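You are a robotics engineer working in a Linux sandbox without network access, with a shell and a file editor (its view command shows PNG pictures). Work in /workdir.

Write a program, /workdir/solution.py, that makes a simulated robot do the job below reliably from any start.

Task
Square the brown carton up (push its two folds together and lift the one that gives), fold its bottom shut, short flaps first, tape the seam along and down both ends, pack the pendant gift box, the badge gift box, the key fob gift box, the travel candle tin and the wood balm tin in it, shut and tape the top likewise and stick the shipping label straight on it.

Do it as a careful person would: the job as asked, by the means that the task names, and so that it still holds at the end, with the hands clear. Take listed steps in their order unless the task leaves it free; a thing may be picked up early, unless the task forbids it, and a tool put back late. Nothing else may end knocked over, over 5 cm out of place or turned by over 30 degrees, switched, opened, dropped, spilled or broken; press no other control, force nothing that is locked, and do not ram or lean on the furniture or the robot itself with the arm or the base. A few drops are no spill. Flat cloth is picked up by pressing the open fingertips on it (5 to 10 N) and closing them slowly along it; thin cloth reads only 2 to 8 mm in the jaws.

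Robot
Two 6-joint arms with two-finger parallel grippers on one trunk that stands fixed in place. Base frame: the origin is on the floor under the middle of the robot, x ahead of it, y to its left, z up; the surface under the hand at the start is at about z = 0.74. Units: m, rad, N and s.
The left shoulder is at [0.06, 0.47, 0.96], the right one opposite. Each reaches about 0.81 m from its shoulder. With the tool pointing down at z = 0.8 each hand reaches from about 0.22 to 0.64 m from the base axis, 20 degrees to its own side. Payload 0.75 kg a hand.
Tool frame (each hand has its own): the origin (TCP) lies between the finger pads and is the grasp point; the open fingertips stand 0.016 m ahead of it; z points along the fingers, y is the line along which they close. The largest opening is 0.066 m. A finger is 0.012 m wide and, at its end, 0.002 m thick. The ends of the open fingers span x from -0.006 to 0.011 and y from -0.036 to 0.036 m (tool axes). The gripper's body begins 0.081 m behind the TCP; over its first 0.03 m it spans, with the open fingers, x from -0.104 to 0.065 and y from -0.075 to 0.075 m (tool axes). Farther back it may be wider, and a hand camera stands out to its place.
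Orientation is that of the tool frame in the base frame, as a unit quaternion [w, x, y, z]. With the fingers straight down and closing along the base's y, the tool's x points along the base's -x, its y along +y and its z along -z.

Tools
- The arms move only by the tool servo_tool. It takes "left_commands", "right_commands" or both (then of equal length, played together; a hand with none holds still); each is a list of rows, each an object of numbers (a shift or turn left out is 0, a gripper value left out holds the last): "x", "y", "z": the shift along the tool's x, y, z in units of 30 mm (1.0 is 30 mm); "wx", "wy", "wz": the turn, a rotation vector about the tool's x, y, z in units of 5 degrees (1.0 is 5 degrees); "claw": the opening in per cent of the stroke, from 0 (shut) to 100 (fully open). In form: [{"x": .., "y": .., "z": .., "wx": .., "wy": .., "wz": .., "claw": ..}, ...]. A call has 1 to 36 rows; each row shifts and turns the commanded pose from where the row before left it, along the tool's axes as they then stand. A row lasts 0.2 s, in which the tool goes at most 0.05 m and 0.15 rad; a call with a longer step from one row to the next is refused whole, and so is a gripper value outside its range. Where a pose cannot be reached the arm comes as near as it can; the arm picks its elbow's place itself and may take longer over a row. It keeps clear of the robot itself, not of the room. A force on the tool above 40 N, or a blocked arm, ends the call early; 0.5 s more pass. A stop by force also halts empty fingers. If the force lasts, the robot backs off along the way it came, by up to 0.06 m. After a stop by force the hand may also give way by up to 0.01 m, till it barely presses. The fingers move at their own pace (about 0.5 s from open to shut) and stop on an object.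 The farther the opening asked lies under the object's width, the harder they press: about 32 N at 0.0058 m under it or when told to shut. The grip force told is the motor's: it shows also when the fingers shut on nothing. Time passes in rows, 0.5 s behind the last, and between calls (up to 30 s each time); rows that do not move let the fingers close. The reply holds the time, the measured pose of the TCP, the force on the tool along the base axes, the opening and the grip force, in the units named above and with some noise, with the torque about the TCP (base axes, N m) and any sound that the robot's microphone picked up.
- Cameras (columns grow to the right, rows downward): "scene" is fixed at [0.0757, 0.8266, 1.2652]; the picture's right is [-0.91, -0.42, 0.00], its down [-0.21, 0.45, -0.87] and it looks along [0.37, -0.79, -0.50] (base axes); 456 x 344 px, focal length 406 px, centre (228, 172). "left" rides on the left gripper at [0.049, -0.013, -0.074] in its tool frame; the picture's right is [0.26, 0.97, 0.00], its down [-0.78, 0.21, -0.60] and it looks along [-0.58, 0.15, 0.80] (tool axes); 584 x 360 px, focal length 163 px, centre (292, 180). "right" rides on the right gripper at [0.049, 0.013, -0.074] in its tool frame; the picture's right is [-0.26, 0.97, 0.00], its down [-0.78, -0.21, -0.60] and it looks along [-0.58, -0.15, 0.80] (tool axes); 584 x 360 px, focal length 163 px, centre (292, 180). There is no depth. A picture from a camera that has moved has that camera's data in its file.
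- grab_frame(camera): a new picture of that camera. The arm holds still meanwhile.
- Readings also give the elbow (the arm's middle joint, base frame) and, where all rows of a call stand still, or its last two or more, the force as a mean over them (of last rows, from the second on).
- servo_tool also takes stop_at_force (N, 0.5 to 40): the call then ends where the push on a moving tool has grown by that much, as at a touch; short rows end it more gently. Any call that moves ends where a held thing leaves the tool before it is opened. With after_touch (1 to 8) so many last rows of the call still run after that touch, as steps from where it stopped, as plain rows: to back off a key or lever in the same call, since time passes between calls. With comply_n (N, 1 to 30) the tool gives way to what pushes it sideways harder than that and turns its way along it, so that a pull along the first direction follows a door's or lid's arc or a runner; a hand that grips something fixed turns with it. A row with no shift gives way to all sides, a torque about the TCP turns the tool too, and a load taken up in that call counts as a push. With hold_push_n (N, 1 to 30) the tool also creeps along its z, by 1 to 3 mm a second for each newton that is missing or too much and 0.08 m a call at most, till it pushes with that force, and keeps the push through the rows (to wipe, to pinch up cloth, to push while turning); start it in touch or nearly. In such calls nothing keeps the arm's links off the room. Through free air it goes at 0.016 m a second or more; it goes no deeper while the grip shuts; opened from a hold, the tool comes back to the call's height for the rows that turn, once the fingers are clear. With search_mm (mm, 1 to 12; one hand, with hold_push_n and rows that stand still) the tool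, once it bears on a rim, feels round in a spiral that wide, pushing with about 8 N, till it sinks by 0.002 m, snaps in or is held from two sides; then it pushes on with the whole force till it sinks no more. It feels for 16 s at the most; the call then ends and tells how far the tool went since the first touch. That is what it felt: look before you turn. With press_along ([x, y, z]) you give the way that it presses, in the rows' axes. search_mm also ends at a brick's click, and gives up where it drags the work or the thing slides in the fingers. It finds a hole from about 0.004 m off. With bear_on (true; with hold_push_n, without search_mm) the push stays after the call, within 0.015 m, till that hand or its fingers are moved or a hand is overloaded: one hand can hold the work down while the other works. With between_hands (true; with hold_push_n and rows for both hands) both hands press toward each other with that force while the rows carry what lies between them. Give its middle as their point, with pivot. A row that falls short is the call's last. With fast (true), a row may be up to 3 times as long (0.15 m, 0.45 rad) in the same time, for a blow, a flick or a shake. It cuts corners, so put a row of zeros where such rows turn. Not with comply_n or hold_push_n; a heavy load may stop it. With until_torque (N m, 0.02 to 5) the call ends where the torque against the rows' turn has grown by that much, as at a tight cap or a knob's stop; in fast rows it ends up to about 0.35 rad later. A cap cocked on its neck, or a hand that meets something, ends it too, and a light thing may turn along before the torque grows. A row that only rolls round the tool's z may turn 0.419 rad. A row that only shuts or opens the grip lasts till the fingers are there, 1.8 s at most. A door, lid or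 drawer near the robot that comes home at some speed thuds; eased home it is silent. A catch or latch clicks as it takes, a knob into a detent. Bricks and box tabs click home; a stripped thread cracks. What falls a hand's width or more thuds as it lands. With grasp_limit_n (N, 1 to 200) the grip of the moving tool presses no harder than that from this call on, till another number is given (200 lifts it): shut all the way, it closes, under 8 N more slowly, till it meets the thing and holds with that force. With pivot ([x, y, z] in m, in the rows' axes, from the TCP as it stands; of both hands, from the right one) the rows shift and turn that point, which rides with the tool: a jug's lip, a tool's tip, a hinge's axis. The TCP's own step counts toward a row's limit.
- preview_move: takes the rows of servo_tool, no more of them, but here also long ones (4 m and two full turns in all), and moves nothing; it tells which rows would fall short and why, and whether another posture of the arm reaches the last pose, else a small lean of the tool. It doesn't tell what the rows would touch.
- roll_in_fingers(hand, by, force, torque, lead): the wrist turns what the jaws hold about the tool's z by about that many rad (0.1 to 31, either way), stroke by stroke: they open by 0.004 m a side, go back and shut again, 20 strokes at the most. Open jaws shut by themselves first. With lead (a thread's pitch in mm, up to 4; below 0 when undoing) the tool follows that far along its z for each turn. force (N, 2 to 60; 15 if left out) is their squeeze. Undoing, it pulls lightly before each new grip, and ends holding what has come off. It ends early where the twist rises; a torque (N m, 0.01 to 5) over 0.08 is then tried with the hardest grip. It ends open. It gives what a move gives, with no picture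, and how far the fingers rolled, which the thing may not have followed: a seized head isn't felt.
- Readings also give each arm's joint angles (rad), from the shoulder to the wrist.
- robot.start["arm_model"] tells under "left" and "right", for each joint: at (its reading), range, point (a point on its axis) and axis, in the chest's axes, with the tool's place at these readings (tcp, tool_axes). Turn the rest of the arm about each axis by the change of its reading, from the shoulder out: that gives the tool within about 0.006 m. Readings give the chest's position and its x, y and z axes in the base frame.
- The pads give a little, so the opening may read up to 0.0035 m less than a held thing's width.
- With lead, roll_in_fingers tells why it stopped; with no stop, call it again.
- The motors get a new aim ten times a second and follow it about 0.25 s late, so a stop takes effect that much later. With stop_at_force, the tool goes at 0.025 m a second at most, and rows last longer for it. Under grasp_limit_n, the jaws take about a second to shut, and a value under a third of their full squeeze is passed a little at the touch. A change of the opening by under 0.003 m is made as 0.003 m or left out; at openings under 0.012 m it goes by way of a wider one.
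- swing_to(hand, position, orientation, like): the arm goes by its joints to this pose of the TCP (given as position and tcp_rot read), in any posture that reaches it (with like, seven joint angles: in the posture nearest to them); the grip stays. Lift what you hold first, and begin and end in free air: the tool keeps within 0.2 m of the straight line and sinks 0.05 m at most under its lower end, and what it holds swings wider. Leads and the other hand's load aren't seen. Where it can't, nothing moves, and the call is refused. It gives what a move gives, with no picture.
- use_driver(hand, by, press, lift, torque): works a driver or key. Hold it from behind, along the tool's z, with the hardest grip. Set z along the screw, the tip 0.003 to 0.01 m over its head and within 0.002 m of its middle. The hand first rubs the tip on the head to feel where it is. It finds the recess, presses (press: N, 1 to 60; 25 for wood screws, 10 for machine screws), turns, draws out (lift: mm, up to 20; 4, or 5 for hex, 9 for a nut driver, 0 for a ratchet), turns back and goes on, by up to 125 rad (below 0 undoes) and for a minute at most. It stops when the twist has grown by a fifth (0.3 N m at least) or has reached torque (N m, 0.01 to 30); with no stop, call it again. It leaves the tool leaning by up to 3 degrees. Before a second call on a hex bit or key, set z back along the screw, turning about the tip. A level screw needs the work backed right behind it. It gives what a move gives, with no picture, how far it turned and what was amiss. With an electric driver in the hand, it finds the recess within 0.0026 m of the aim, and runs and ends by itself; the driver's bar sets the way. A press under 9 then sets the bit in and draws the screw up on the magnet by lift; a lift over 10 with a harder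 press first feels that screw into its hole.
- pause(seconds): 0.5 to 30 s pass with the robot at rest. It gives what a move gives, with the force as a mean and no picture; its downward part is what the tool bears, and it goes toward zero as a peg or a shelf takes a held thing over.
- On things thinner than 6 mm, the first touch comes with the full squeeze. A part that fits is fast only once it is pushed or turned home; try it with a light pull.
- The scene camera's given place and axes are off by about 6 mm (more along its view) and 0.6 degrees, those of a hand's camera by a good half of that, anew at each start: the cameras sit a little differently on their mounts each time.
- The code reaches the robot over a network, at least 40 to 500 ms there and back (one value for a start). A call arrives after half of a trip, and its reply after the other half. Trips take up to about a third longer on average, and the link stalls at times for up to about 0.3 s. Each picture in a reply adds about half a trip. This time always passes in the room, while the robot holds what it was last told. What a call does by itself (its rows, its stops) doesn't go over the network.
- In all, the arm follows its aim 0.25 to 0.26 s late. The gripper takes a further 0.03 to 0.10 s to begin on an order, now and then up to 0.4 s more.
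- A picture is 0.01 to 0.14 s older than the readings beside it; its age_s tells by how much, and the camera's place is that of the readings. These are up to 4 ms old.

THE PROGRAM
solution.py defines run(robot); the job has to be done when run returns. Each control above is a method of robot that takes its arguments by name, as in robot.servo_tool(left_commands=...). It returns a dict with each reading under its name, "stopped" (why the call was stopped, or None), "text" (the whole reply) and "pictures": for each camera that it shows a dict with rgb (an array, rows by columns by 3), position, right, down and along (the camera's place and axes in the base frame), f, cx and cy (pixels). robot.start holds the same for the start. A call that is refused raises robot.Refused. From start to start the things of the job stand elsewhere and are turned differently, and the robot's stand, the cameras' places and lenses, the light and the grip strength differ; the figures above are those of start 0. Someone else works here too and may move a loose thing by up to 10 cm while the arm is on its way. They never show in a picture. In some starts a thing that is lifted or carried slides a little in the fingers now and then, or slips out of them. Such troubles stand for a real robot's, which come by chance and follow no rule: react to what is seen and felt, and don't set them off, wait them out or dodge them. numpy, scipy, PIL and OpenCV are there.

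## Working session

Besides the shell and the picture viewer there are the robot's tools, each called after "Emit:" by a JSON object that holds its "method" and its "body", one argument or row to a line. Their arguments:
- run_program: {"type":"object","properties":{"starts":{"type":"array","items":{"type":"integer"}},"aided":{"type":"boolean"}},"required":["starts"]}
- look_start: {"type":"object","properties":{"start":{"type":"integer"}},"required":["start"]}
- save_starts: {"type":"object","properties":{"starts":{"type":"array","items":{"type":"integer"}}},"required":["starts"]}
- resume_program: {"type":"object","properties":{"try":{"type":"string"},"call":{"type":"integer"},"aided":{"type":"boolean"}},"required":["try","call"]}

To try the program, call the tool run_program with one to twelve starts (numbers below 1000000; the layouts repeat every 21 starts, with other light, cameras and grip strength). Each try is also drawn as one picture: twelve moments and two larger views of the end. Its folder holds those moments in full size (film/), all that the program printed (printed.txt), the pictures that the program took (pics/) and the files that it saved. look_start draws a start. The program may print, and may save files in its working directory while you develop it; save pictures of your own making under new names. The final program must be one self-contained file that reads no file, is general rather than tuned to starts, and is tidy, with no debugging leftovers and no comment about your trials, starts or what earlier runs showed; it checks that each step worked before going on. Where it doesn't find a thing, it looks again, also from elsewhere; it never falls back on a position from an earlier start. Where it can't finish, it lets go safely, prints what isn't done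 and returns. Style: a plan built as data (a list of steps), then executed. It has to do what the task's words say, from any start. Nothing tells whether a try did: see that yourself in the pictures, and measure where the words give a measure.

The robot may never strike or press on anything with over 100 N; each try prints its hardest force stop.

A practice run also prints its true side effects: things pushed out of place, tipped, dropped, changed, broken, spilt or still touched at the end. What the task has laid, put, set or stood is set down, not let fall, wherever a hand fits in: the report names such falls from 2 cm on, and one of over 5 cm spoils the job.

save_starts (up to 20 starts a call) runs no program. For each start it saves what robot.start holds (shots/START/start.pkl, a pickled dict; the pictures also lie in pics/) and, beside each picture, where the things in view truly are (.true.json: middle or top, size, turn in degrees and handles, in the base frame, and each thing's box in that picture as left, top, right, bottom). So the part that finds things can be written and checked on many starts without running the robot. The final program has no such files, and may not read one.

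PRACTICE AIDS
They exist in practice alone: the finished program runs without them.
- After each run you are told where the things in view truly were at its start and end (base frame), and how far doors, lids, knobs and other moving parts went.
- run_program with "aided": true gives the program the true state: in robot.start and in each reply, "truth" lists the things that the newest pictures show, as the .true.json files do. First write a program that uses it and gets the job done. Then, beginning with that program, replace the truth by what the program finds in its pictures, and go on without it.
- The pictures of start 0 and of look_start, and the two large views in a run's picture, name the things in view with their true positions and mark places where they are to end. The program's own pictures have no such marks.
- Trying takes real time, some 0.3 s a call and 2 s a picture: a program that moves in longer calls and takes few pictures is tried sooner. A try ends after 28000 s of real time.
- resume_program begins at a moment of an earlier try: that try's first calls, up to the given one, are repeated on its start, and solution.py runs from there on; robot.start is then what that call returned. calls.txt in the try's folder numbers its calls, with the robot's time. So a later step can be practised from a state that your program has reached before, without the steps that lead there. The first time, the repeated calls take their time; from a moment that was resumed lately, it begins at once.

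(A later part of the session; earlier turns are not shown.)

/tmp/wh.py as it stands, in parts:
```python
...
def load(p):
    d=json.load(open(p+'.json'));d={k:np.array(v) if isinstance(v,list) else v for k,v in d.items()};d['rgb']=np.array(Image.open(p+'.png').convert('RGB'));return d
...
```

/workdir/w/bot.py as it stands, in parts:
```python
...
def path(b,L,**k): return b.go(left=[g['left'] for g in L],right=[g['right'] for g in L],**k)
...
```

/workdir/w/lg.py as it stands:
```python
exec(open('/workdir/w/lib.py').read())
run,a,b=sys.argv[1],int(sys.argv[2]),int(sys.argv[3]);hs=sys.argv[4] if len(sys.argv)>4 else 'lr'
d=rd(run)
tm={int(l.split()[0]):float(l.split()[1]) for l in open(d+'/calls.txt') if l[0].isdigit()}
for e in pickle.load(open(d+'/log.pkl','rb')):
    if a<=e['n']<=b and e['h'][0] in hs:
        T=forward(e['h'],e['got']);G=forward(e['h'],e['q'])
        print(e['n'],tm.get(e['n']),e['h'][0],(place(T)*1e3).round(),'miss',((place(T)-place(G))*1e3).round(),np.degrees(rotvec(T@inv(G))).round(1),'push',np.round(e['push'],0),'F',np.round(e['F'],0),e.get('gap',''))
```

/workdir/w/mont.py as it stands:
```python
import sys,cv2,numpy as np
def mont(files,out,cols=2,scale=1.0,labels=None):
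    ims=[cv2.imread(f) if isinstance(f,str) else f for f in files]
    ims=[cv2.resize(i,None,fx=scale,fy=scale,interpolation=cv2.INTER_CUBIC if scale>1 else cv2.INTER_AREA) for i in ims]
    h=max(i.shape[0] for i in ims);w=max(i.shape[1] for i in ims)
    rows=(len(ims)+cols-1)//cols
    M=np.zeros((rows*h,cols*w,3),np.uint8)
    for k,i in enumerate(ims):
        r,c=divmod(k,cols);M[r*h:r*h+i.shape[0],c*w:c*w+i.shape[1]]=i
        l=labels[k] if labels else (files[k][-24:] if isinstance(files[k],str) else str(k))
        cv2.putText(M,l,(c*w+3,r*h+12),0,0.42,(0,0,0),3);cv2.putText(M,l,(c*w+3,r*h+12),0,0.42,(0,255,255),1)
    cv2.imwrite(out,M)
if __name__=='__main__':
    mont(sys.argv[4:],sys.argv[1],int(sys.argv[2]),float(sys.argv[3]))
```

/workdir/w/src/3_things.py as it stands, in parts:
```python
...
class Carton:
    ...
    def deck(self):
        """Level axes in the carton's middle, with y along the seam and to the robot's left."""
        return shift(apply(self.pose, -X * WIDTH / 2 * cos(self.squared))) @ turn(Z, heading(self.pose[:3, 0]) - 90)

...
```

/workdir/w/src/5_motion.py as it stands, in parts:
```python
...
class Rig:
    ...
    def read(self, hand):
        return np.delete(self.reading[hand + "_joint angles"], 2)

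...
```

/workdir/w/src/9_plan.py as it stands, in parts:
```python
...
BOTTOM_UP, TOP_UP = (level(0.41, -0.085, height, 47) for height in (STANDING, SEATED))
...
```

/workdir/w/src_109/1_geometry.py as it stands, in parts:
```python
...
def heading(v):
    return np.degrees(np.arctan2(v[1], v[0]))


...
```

View /workdir/runs/115_start123/film.png

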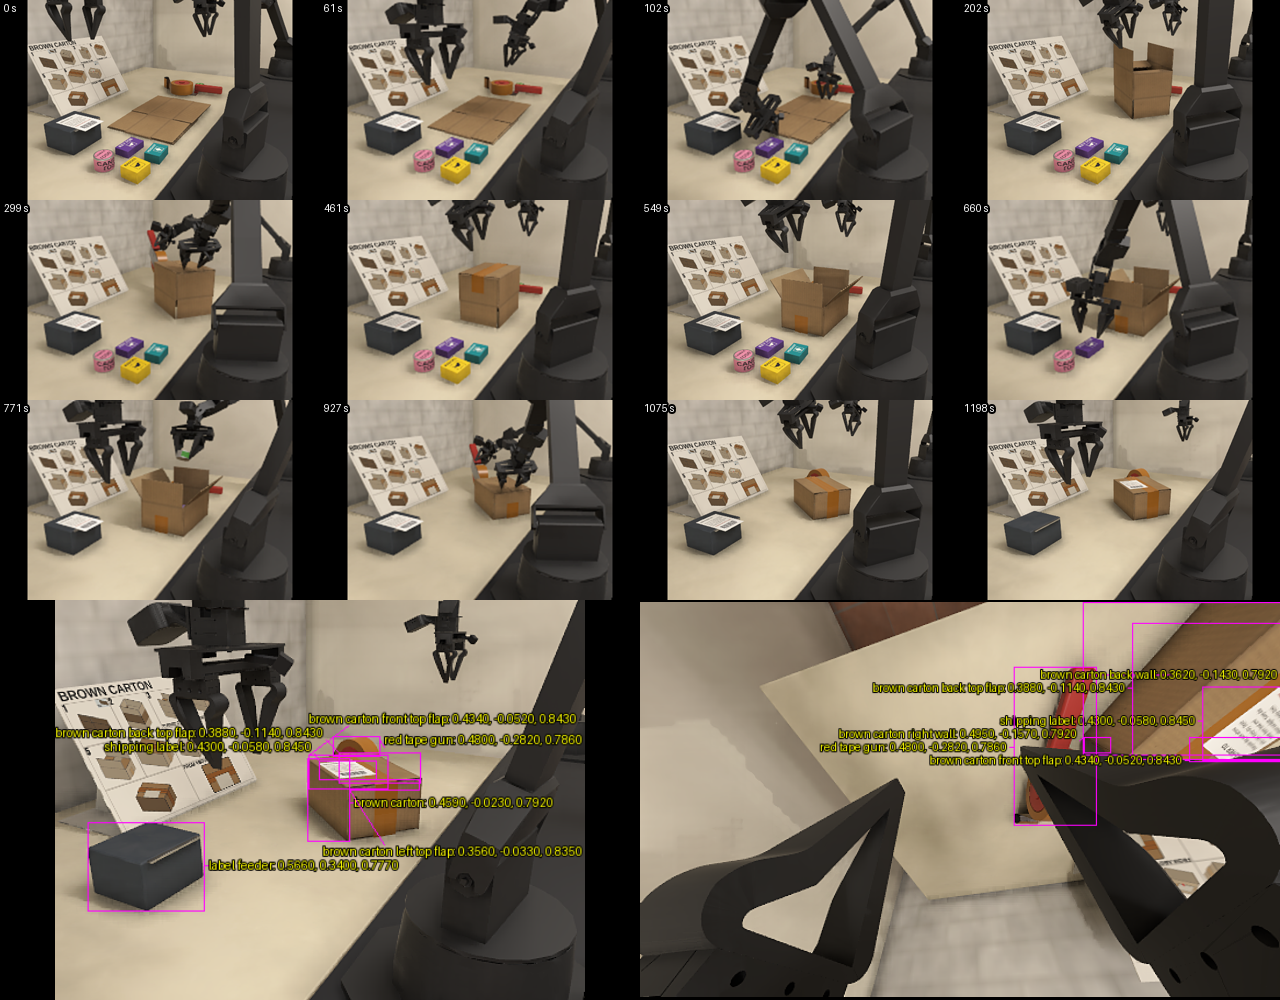

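```bash
cd /workdir; python3 - <<'E'
exec(open('/workdir/w/lib.py').read())
def pos(run,k):
    try: d=pickle.load(open(f'{run}/state_{k}.pkl','rb'))[1]['carton']
    except Exception: return '   --      '
    T=inv(TOP_UP)@Carton(d['pose'],d['squared']).deck();return '%4.0f%4.0f%3.0f'%(T[0,3]*1e3,T[1,3]*1e3,heading(T[:3,0]))
for run in sorted(glob.glob('/workdir/runs/109_*')+glob.glob('/workdir/runs/11[1345]_*')):
    print(os.path.basename(run).ljust(13),' | '.join(pos(run,k) for k in (4,5,6,16,17,18)))
E
grep -l "slid away" runs/*/printed.txt; python3 w/lg.py 115_start129 183 211 lr | cut -c1-120 | awk '{printf "%s%s", $0, (NR%2?"  ||  ":"\n")}' | sed 's/\[ */[/g; s/  */ /g' | cut -c1-230 | tail -22
```

```text
109_start25     -4   2 -1 |  -14   5  3 |  -14   5  2 |    2  -2 -3 |   -7   0 -0 |   -8  -1 -0
109_start26      1   2 -0 |   -5   6  3 |   -4   6  3 |    5   1 -2 |   -2   3  0 |   -3   2 -0
109_start27     -2   1  1 |  -10   2  4 |  -12   0  4 |    5  -2 -1 |   -6  -0  1 |   -8  -1  0
109_start28     -0   3  0 |  -11   5  4 |  -11   5  4 |    6   0 -3 |    5   1 -2 |    5   1 -3
109_start34     -2   1 -0 |   -6   5  1 |   -8   4  1 |    3   0 -1 |    3   0 -2 |    3   0 -2
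109_start35     -2  -1 -1 |   -5   2  1 |   -6   2 -0 |    2   0 -1 |   -1   0  0 |   -2  -0  0
109_start36     -1   2  0 |   -5   1 -0 |   -5   1 -0 |    0   1 -1 |   -6   4  0 |   -6   4  0
109_start37     -2   2 -0 |   -4   2  1 |   -4   2  1 |    3  -1 -1 |   -2   1  1 |    0   1  2
109_start38     -2   2 -0 |  -13   1  3 |  -15   0  3 |    4  -1 -3 |    3  -0 -3 |    3  -1 -3
109_start39     -3   2  0 |   -5   5  4 |   -5   5  4 |    1   0 -2 |   -3   1  0 |   -4   2 -0
109_start41     -0   2 -1 |   -7   5  1 |   -7   5  1 |    2  -2 -1 |   -1  -0 -0 |   -1   0 -0
109_start44     -2   1  0 |  -10   4  3 |  -11   4  3 |    0  -1 -1 |   -1   1 -1 |   -2  -0 -1
111_start25      --       |    --       |    --       |    --       |    --       |  -14  72  1
113_start123    -2   3 -1 |   -9   1  0 |  -12  -2  0 |    0  -1 -2 |   -2   1 -0 |   -4   1 -1
114_start11     -2   2 -0 |   -3   3 -1 |   -3   1 -0 |    --       |    --       |    --      
114_start117    -1   1 -1 |   -6   3  0 |   -6   3  0 |    1  -1 -1 |   -8   2  1 |   -9   1  1
114_start123    -2   2 -0 |   -7   0  1 |   -7   1  1 |    1  -0 -2 |   -1   2 -0 |   -3  -1 -1
114_start44     -2   0 -0 |   -7  -1  1 |   -8  -1  1 |    3   2 -2 |    1   2 -1 |    0   2 -2
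115_start11     -1   4  0 |   -1   5  1 |   -4   2  1 |    2   2 -1 |   -2   3  1 |   -3   3  1
115_start123    -2   2  0 |   -5   5  3 |   -6   5  3 |    1   1 -1 |   -3   3  1 |   -1   3  2
115_start129    -0   2 -0 |   -4   4  3 |   -4   4  4 |    3  -2 -0 |   -4   0  1 |   -2   1  0
runs/104_start50/printed.txt
runs/115_start129/printed.txt
190 267.1 r [345. -166. 993.] miss [-1. 0. -2.] [-0.2 0.2 0.2] push [0. 0. 0.] F [-4. -4. -1.] 0.0 || 191 267.9 l [437. -29. 965.] miss [-0. 0. -1.] [0. -0.2 0. ] push [-0. -0. 0.] F [0. 1. 1.] 0.0
191 267.9 r [351. -161. 992.] miss [0. -0. -1.] [-0.1 0.2 0.1] push [0. 0. 0.] F [-4. -4. -1.] 0.0 || 192 268.9 l [437. -29. 965.] miss [-0. 0. -1.] [0. -0.2 0. ] push [-0. -0. 0.] F [-0. 1. 2.] 0.0
192 268.9 r [356. -153. 989.] miss [0. 1. -1.] [-0.1 0.3 0.1] push [0. 0. 0.] F [-4. -3. -1.] 0.0 || 193 270.0 l [437. -29. 964.] miss [-0. 0. -2.] [0.1 -0.1 0. ] push [-0. -0. 0.] F [-0. 1. 2.] 0.0
193 270.0 r [361. -146. 985.] miss [-1. 1. -1.] [-0.1 0.2 0.1] push [0. 0. 0.] F [-3. -2. -0.] 0.0 || 194 271.0 l [437. -29. 964.] miss [-0. 0. -2.] [0.1 -0.1 0. ] push [-0. -0. 0.] F [1. 1. 1.] 0.0
194 271.0 r [368. -138. 977.] miss [0. 0. 0.] [-0. 0.2 -0. ] push [0. 0. 0.] F [-3. -3. -0.] 0.0 || 195 272.0 l [428. -34. 963.] miss [-9. -5. -3.] [0.3 0.2 -0.8] push [-1. -2. 0.] F [-3. 3. 0.] 0.0
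195 272.0 r [375. -130. 963.] miss [1. 1. -1.] [0.1 -0.1 -0.2] push [1. 1. -3.] F [-4. -4. 1.] 0.0 || 196 273.0 l [436. -29. 962.] miss [-1. 0. -4.] [0.4 0.2 -0.2] push [-0. -1. 0.] F [-2. 2. 2.] 0.0
196 273.0 r [375. -129. 963.] miss [2. 2. -1.] [0. 0. 0.2] push [1. 1. -3.] F [-4. -4. 1.] 0.0 || 197 274.1 l [436. -28. 961.] miss [-0. 1. -5.] [0.6 -0. -0.1] push [0. 0. 0.] F [-1. 2. 2.] 0.0
197 274.1 r [377. -127. 947.] miss [-1. -0. -3.] [0.1 0. -0.3] push [1. 1. -4.] F [2. 1. 6.] 0.0 || 198 275.1 l [442. -24. 962.] miss [6. 5. -4.] [0.5 -0.2 0.4] push [1. 1. 0.] F [-3. 3. 1.] 0.0
198 275.1 r [377. -126. 935.] miss [-1. 0. 0.] [0.2 0.2 -0.2] push [0. 0. -5.] F [2. -1. 11.] 0.0 || 199 275.9 l [438. -27. 962.] miss [1. 2. -4.] [0.4 -0.1 -0.1] push [0. 0. 0.] F [-0. -0. 1.] 0.0
199 275.9 r [377. -126. 935.] miss [-1. 0. 0.] [0.3 0.3 -0.3] push [0. 0. -5.] F [2. -1. 11.] 0.0 || 200 277.3 l [439. -25. 987.] miss [-0. 0. -3.] [0.2 0.3 0.1] push [0. 0. 0.] F [1. -2. -4.] 0.0
200 277.3 r [377. -126. 934.] miss [-1. 0. -1.] [0.3 0.3 -0.3] push [0. 0. -12.] F [1. -0. 18.] 0.0 || 201 278.6 l [438. -31. 990.] miss [4. 2. 0.] [-0.1 -0.2 0.3] push [-0. -0. 0.] F [-3. 3. -0.] 0.0
201 278.6 r [377. -126. 934.] miss [-1. 0. -1.] [0.3 0.3 -0.3] push [0. 0. -12.] F [-0. -1. 18.] 0.0 || 202 279.4 l [427. -41. 990.] miss [-2. -2. 2.] [-0.1 -0.2 -0.1] push [-0. -1. 0.] F [-5. 4. 0.] 0.0
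202 279.4 r [377. -126. 934.] miss [-1. 0. -1.] [0.3 0.3 -0.3] push [0. 0. -12.] F [1. 0. 19.] 0.0 || 203 280.4 l [425. -45. 987.] miss [1. 1. 1.] [-0.1 -0.2 -0.1] push [-0. -0. 0.] F [-4. 6. -0.] 0.0
203 280.4 r [377. -126. 934.] miss [-1. 0. -1.] [0.3 0.3 -0.3] push [0. 0. -12.] F [0. -1. 19.] 0.0 || 204 281.4 l [418. -52. 983.] miss [0. 0. 2.] [0. -0.3 -0.1] push [-0. -0. 0.] F [-5. 5. 0.] 0.0
204 281.4 r [377. -126. 934.] miss [-1. 0. -1.] [0.3 0.3 -0.3] push [0. 0. -12.] F [0. -1. 19.] 0.0 || 205 282.4 l [412. -60. 974.] miss [1. 0. 2.] [-0.1 -0.1 0. ] push [-0. -0. 0.] F [0. -0. 2.] 0.0
205 282.4 r [377. -126. 934.] miss [-1. 0. -1.] [0.3 0.3 -0.3] push [0. 0. -12.] F [1. -1. 18.] 0.0 || 206 283.5 l [404. -68. 956.] miss [-1. -0. -3.] [0.4 0.2 -0.3] push [-2. -2. -3.] F [3. 1. 4.] 0.0
206 283.5 r [378. -125. 935.] miss [0. 1. 1.] [0.1 0.1 -0.2] push [1. 1. -12.] F [-4. -4. 13.] 0.0 || 207 284.5 l [401. -72. 942.] miss [-2. -1. -2.] [0.3 -0. -0.2] push [-1. -1. -4.] F [2. -2. 6.] 0.0
207 284.5 r [378. -125. 935.] miss [1. 2. 0.] [0.3 -0.1 -0.1] push [1. 1. -12.] F [1. -1. 16.] 0.0 || 208 285.5 l [400. -74. 930.] miss [-1. -2. -0.] [-0.2 -0.2 -0.2] push [-0. -0. -5.] F [-1. 0. 9.] 0.0
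208 285.5 r [379. -125. 935.] miss [1. 1. -0.] [0.3 -0. -0.1] push [0. 0. -12.] F [3. 1. 19.] 0.0 || 209 287.4 l [420. -59. 927.] miss [-4. -2. -3.] [0.1 0.2 -0.5] push [-0. -0. -6.] F [-5. 4. 6.] 0.0
209 287.4 r [393. -107. 934.] miss [-3. 1. -1.] [-0. 0.2 0.5] push [0. 0. -6.] F [-5. -5. 8.] 0.0 || 210 289.8 l [437. -45. 1016.] miss [2. -0. -3.] [0.2 0.3 -0. ] push [0. 0. 0.] F [2. -2. -4.] 0.0
210 289.8 r [382. -121. 1024.] miss [-2. 0. 1.] [0.3 0.1 0.5] push [0. 0. 0.] F [0. 1. -4.] 0.0 || 211 292.3 l [353. 165. 1046.] miss [-0. -2. 1.] [-0.1 0.2 0.1] push [0. 0. 0.] F [5. -5. 1.] 65.7
211 292.3 r [352. -263. 1050.] miss [-1. 1. 5.] [0.4 -0.9 -0.1] push [0. 0. 0.] F [5. 3. -0.] 65.7 || 
```

```bash
cd /workdir; ls w/src; wc -l w/src/*; grep -n "def fold_long_flaps" -A110 w/src/7_carton*
```

```text
1_geometry.py
2_vision.py
3_things.py
4_calibration.py
5_motion.py
6_setup.py
7_carton.py
8_taping.py
8a_packing.py
8b_label.py
9_plan.py
  177 w/src/1_geometry.py
  242 w/src/2_vision.py
  142 w/src/3_things.py
   50 w/src/4_calibration.py
  225 w/src/5_motion.py
  245 w/src/6_setup.py
  206 w/src/7_carton.py
  273 w/src/8_taping.py
  103 w/src/8a_packing.py
  122 w/src/8b_label.py
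   78 w/src/9_plan.py
 1863 total
125:def fold_long_flaps(job, to):
126-    """Fold the long flaps one after the other, and slide the carton to `to` while both are down.
127-
128-    A push on one flap would shove the light carton away: so the other finger takes it up, first
129-    low on its own flap and then by holding the folded flap down. The flaps spring back half way.
130-    """
131-    rig, before, deck = job.rig, job.carton, job.carton.deck()
132-    rest = dict(zip((before.upper_end(), -before.upper_end()), before.long_flaps()))
133-    first = 1 if rest[1] > max(rest[-1], 25) else -1
134-    ways, across, extra = {1: tilted(DOWN, 52, 50), -1: tilted(DOWN, 210, 42)}, deck[:3, 0], 0
135-
136-    def finger(side, angle, force=0, out=0, frame=deck, thrust=0):
137-        radius, slope = np.interp(angle, (-45, 0, 35, 90), (0.068, 0.064, 0.063, 0.056)) + out, max(angle, 0)
138-        push = -force * vec(side * cos(slope), 0, sin(slope)) - side * thrust * X
139-        return tip(on_long_flap(side, angle, radius, 0.004), ways[side], push).moved(frame)
140-
141-    def pushing(angle, force=0, out=0, frame=deck):
142-        return both(lambda s: finger(s, angle, force, out, frame))
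143-
144-    def resistance(side, angle):
145-        stiffest = 7 if abs(rest[side]) < 20 else 2.5
146-        return np.clip(0.55 * (angle - rest[side]), 0, np.interp(angle, (25, 65, 90), (stiffest, 4, 5)))
147-
148-    def bend(goals):
149-        """The left arm is soft across the seam, so its push is made up until it keeps step."""
150-        nonlocal extra
151-        for _ in range(4):
152-            rig.move({**goals, "left": replace(goals["left"], push=goals["left"].push - extra * across)}, step=0.008)
153-            lag = rig.miss("left") @ across
154-            extra = np.clip(extra + 150 * lag, -6, 9)
155-            if abs(lag) < 0.005:
156-                return
157-
158-    def fold(side, backing):
159-        for angle in (8, 15, 23, 32, 45, 60, 75, 90):
160-            force = resistance(side, angle)
161-            bend(both(lambda s: finger(s, angle, force) if s == side else backing(thrust=force * cos(angle))))
162-
163-    start = {side: min(angle, 5) for side, angle in rest.items()}
164-    rig.travel(both(lambda s: finger(s, start[s] / 2 - 12, out=0.075)),
165-               both(lambda s: finger(s, start[s] - 14, out=0.035)), claw=0)
166-    rig.move(both(lambda s: finger(s, start[s] - 10)))
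167-    rig.settle(*HANDS)
168-    for angle in np.arange(min(start.values()), 0, 12):
169-        bend(both(lambda s: finger(s, angle, min(resistance(1, angle), resistance(-1, angle)))))
170-    low = partial(finger, -first, 6, out=-0.024)
171-    bend(both(lambda s: finger(s, 0, resistance(s, 0)) if s == first else low(thrust=resistance(first, 0))))
172-    fold(first, low)
173-    extra = 0
174-    bend(both(lambda s: finger(s, 90, 12) if s == first else finger(s, 0, resistance(s, 0))))
175-    fold(-first, partial(finger, first, 90, 12))
176-    rig.move(pushing(90, 10), pushing(90, 6), pushing(90, 6, frame=to), step=0.008)
177-    rig.move(*[pushing(angle, 0, out, to) for angle, out in ((80, 0), (60, 0), (40, 0.007), (25, 0.037))], step=0.012)
178-    before = job.carton = replace(before, pose=to @ inv(deck) @ before.pose)
179-    watch(job)
180-    track(job, guesses=[before.folded(walls, 49) for walls in (LONG, LONG[:1], LONG[1:])], squared=2, flaps=(8, 0))
181-    if job.carton.long_flaps().min() < 35:
182-        raise Trouble("a long flap still stands up")
183-    if apart(job.carton.deck(), to)[0] > 0.02:
184-        raise Trouble("the carton has slid away")
185-
186-
187-def spread_long_flaps(job):
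188-    """Bend both long flaps out, to make room for a hand in the carton."""
189-    rig, deck = job.rig, job.carton.deck()
190-    ways = {1: tilted(turn(Z, 90) @ DOWN, 124, 36), -1: tilted(turn(Z, -90) @ DOWN, 289, 33)}
191-
192-    def pushing(angle, radius, force=0):
193-        return both(lambda s: tip(on_long_flap(s, angle, radius, -0.004), ways[s],
194-                                  force * vec(s * cos(angle), 0, sin(angle)), PAD * vec(1, -1, 1)).moved(deck))
195-
196-    rig.travel(pushing(6, 0.11), claw=100)
197-    rig.move(pushing(10, 0.06))
198-    rig.settle(*HANDS)
199-    forces = {0: 0, -8: 4, -20: 6, -35: 6, -50: 6, -65: 5, -80: 5}
200-    rig.move(*[pushing(angle, 0.06, force) for angle, force in forces.items()], step=0.008)
201-    rig.move(*[pushing(angle, 0.06) for angle in (-65, -45, -25)], pushing(-10, 0.11), step=0.012)
202-    job.carton = job.carton.folded(LONG, -40)
203-    watch(job)
204-    track(job, flaps=(12, 0))
205-    if job.carton.long_flaps().max() > -22:
206-        raise Trouble("a long flap still stands up")
```

```bash
cd /workdir; sed -n 1,124p w/src/7_carton.py; cat w/src/9_plan.py
```

```text
# ---------------------------------------------------------------- turning and folding

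STANDING = TABLE + 0.051 + FLAP
SEATED = TABLE + 0.051 + BOARD / 2
ON_ITS_SIDE = TABLE + WIDTH / 2 + BOARD
SHORT_RIM, LONG_RIM = 0.0475, 0.051
TOP, END = LONG_RIM + BOARD / 2, (LENGTH + BOARD) / 2


def level(x, y, z, yaw=0):
    return shift(x, y, z) @ turn(Z, yaw)


def slew(job, end):
    """Bring the shut carton to another place on the table."""
    for _ in range(3):
        drag(job, job.carton.deck(), end, 0.092, TOP, 5)
        watch(job)
        track(job)
        distance, angle = apart(job.carton.deck(), end)
        if distance < 0.015 and angle < 0.1:
            return
    raise Trouble("the carton does not follow the fingers")


def roll(job, first, last, grip, end, top):
    """Take the carton between both hands by its end walls, and set it down at `end` with its top facing `top`.

    The hands roll from `first` to `last`: at 0 their cameras face the robot, at 90 upward.
    `grip` gives how far ahead of the middle they hold at 0, how far above it, and by how much the
    right hand is above that and the left below: so their squeeze brings leaning walls square.
    """
    rig, before, start = job.rig, job.carton, job.carton.deck()

    def turned():
        return along(job.carton.pose, Z) @ top > 0.7

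    def square():
        return abs(job.carton.squared - 90) < 6

    def hands(frame, t, play=0, squeeze=0):
        angle = first + t * (last - first)
        tilt = 9 * sin(angle)
        return both(lambda s: tip(vec(grip[0], s * (END + play), grip[1] - s * grip[2]),
                                  pointing(vec(sin(tilt), -s * cos(tilt), 0), -X), -s * squeeze * Y)
                    .moved(frame @ turn(Y, angle)))

    def aloft(frame):
        return shift(0, 0, 0.905 - frame[2, 3]) @ frame

    if turned():
        if square():
            return
        first = last
    rig.travel(hands(shift(0.11 * Z) @ start, 0, 0.035), claw=94)
    rig.move(hands(shift(0.03 * Z) @ start, 0, 0.018), hands(start, 0, 0.014))
    rig.settle(*HANDS)
    rig.move(hands(start, 0), hands(start, 0, 0, 10), step=0.004)
    try:
        rig.move(*[hands(blend(aloft(start), aloft(end), t), t, 0, 10) for t in np.linspace(0, 1, 13)], step=0.015)
    except Blocked:
        rig.move(hands(aloft(start), 0, 0, 10), hands(start, 0, 0, 10), step=0.01)
        raise
    rig.move(hands(shift(0.012 * Z) @ end, 1, 0, 10), step=0.012)
    rig.move(hands(shift(-0.002 * Z) @ end, 1, 0, 10), step=0.004)
    rig.move(*[hands(end, 1, 0, squeeze) for squeeze in (8, 6, 4, 2, 0)], hands(end, 1, 0.014), step=0.002)
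    rig.move(hands(shift(0.02 * Z) @ end, 1, 0.025), hands(shift(0.11 * Z) @ end, 1, 0.045))
    job.carton = replace(before, pose=end @ turn(Y, last - first) @ inv(start) @ before.pose, squared=88)
    watch(job)
    track(job, guesses=[job.carton, before], squared=4)
    if not turned():
        raise Trouble("the carton has slipped from the hands")
    if not square():
        raise Trouble("the walls are not square")


def fold_short_flaps(job, to):
    """Push both short flaps in and crease them in the jaws, so that they stay in.

    The push begins briskly, since the open tube shears under a slow one. While the hands hold
    the end walls they take the carton to `to`.
    """
    rig, deck = job.rig, job.carton.deck()

    def pushing(angle, radius, tilt, gap=0.003):
        inward, height = radius * sin(angle) - gap * cos(angle), radius * cos(angle) + gap * sin(angle)
        return both(lambda s: tip(vec(0, s * (LENGTH / 2 - inward), SHORT_RIM + height), leaning(s, tilt)).moved(deck))

    def astride(inward, height, tilt, frame=deck):
        return both(lambda s: tip(vec(0, s * (LENGTH / 2 - inward), SHORT_RIM + height), leaning(s, tilt)).moved(frame))

    rig.travel(pushing(-20, 0.1, 45), claw=0)
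    rig.move(pushing(-15, 0.06, 50))
    rig.move(pushing(25, 0.06, 47), pushing(55, 0.057, 41), step=0.044, swivel=0.13)
    rig.move(*[pushing(a, 0.055, 55 - 0.3 * a) for a in range(60, 91, 10)],
             *[pushing(a, 0.05, 28 - (a - 90) / 4) for a in range(100, 131, 10)], step=0.012)
    rig.move(*[pushing(a, 0.05, 22) for a in range(120, 50, -15)], astride(0.016, 0.045, 8))
    rig.move(astride(0.016, 0.03, 8), claw=85)
    rig.move(astride(0.016, -0.042, 8), step=0.01)
    rig.move(astride(0.008, -0.042, 5), claw=40)
    rig.move(astride(0.004, -0.042, 2), claw=10)
    rig.hold(*HANDS)
    if min(rig.reading[hand + "_grip_force"] for hand in HANDS) < 4:
        raise Trouble("a short flap is not in the jaws")
    rig.move(astride(0.005, -0.042, 6), claw=22)
    rig.move(*[astride(0.005, -0.042 + 0.012 * sin(180 * t) ** 0.5, 6, blend(deck, to, t))
               for t in np.linspace(0.05, 0.95, 10)], astride(0.005, -0.042, 6, to), step=0.015)
    rig.move(astride(0.016, -0.035, 10, to), claw=85)
    rig.move(astride(0.016, 0.03, 22, to), step=0.015)
    poses = {hand: rig.goal(hand).pose for hand in HANDS}
    rig.move({hand: tip(apply(pose, TIP) + Z * 0.075, homeward(hand, pose, 40)) for hand, pose in poses.items()})
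    job.carton = replace(job.carton.folded(SHORT, 98), pose=to @ inv(deck) @ job.carton.pose)
    watch(job)
    track(job, squared=3)


def on_long_flap(side, angle, radius, gap):
    """A point off the outer face of the far (1) or near (-1) long flap."""
    inward, height = radius * sin(angle) - gap * cos(angle), radius * cos(angle) + gap * sin(angle)
    return vec(side * (WIDTH / 2 + 0.001 - inward), 0, LONG_RIM + height)




# ---------------------------------------------------------------- the plan

BOTTOM_UP, TOP_UP = (level(0.41, -0.085, height, 47) for height in (STANDING, SEATED))
LABEL_PLACE = level(0.031, 0, TOP, 180)
PLAN = [
    ("look round and calibrate the arms", survey),
    ("square the carton up", square_up),
    ("stand it bottom up", roll, 0, 90, (-0.035, 0.032, 0.008), level(0.385, 0, STANDING), -Z),
    ("fold the bottom's short flaps", fold_short_flaps, BOTTOM_UP),
    ("fold the bottom's long flaps", fold_long_flaps, BOTTOM_UP),
    ("tape the bottom", tape),
    ("turn the carton straight", slew, level(0.41, 0, STANDING)),
    ("lay it on its side", roll, 90, 0, (-0.035, 0.028, 0), level(0.345, 0.02, ON_ITS_SIDE), X),
    ("stand it on its bottom", roll, 9, -81, (0.026, 0.034, 0), level(0.36, 0.045, SEATED), Z),
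    ("open the top wide", spread_long_flaps),
    ("pack the pendant gift box", pack, PENDANT, level(0.037, 0, FLOOR)),
    ("pack the badge gift box", pack, BADGE, level(-0.036, 0, FLOOR, 180)),
    ("pack the key fob gift box", pack, KEY_FOB, level(-0.03, 0, FLOOR + 2 * BADGE.height, 180)),
    ("pack the travel candle tin", pack, CANDLE, level(0.0425, 0.001, FLOOR + 2 * PENDANT.height)),
    ("pack the wood balm tin", pack, BALM, level(-0.02, 0.002, FLOOR + 2 * (BADGE.height + KEY_FOB.height), 90)),
    ("fold the top's short flaps", fold_short_flaps, TOP_UP),
    ("fold the top's long flaps", fold_long_flaps, TOP_UP),
    ("tape the top", tape),
    ("lay the label on", lay_label, LABEL_PLACE),
    ("press the label down", press_label, LABEL_PLACE),
]


def withdraw(job, hand):
    """Open a hand where it is, lift it clear of the work and bring it to rest."""
    rig = job.rig
    rig.arms[hand].weight = 0
    rig.swing(hand, rig.joints(hand))
    rig.grip(hand, 100)
    with suppress(Trouble):
        rig.nudge(**{hand: along(rig.goal(hand).pose, -0.015 * Z)})
        while rig.goal(hand).pose[2, 3] < 1:
            rig.nudge(**{hand: 0.04 * Z})
    rig.swing(hand, vec(*REST))


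def let_go(job):
    """Put back what the hands hold, and bring them clear; a hand that holds nothing goes first."""
    for hand in sorted(HANDS, key=lambda hand: hand in job.put_back):
        for _ in range(2):
            with suppress(Trouble, job.rig.robot.Refused):
                if hand in job.put_back:
                    job.put_back[hand](job)
                    job.put_back.clear()
        with suppress(Trouble, job.rig.robot.Refused):
            withdraw(job, hand)
    job.put_back.clear()


def carry_out(job, name, action, *arguments):
    """Try a step up to three times; tells whether it worked."""
    for attempt in range(3):
        try:
            if attempt and job.carton is not None and job.carton.squared > 30:
                watch(job)
                track(job, squared=3, flaps=(8, 0))
            action(job, *arguments)
            return True
        except (Trouble, job.rig.robot.Refused) as why:
            print(f"Could not {name}: {why}.")
            let_go(job)
    return False


def run(robot):
    job = Job(robot)
    for number, step in enumerate(PLAN):
        if not carry_out(job, *step):
            print("Not done:", "; ".join(name for name, *_ in PLAN[number:]))
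            return
    print("The carton is packed, taped and labelled.")
```

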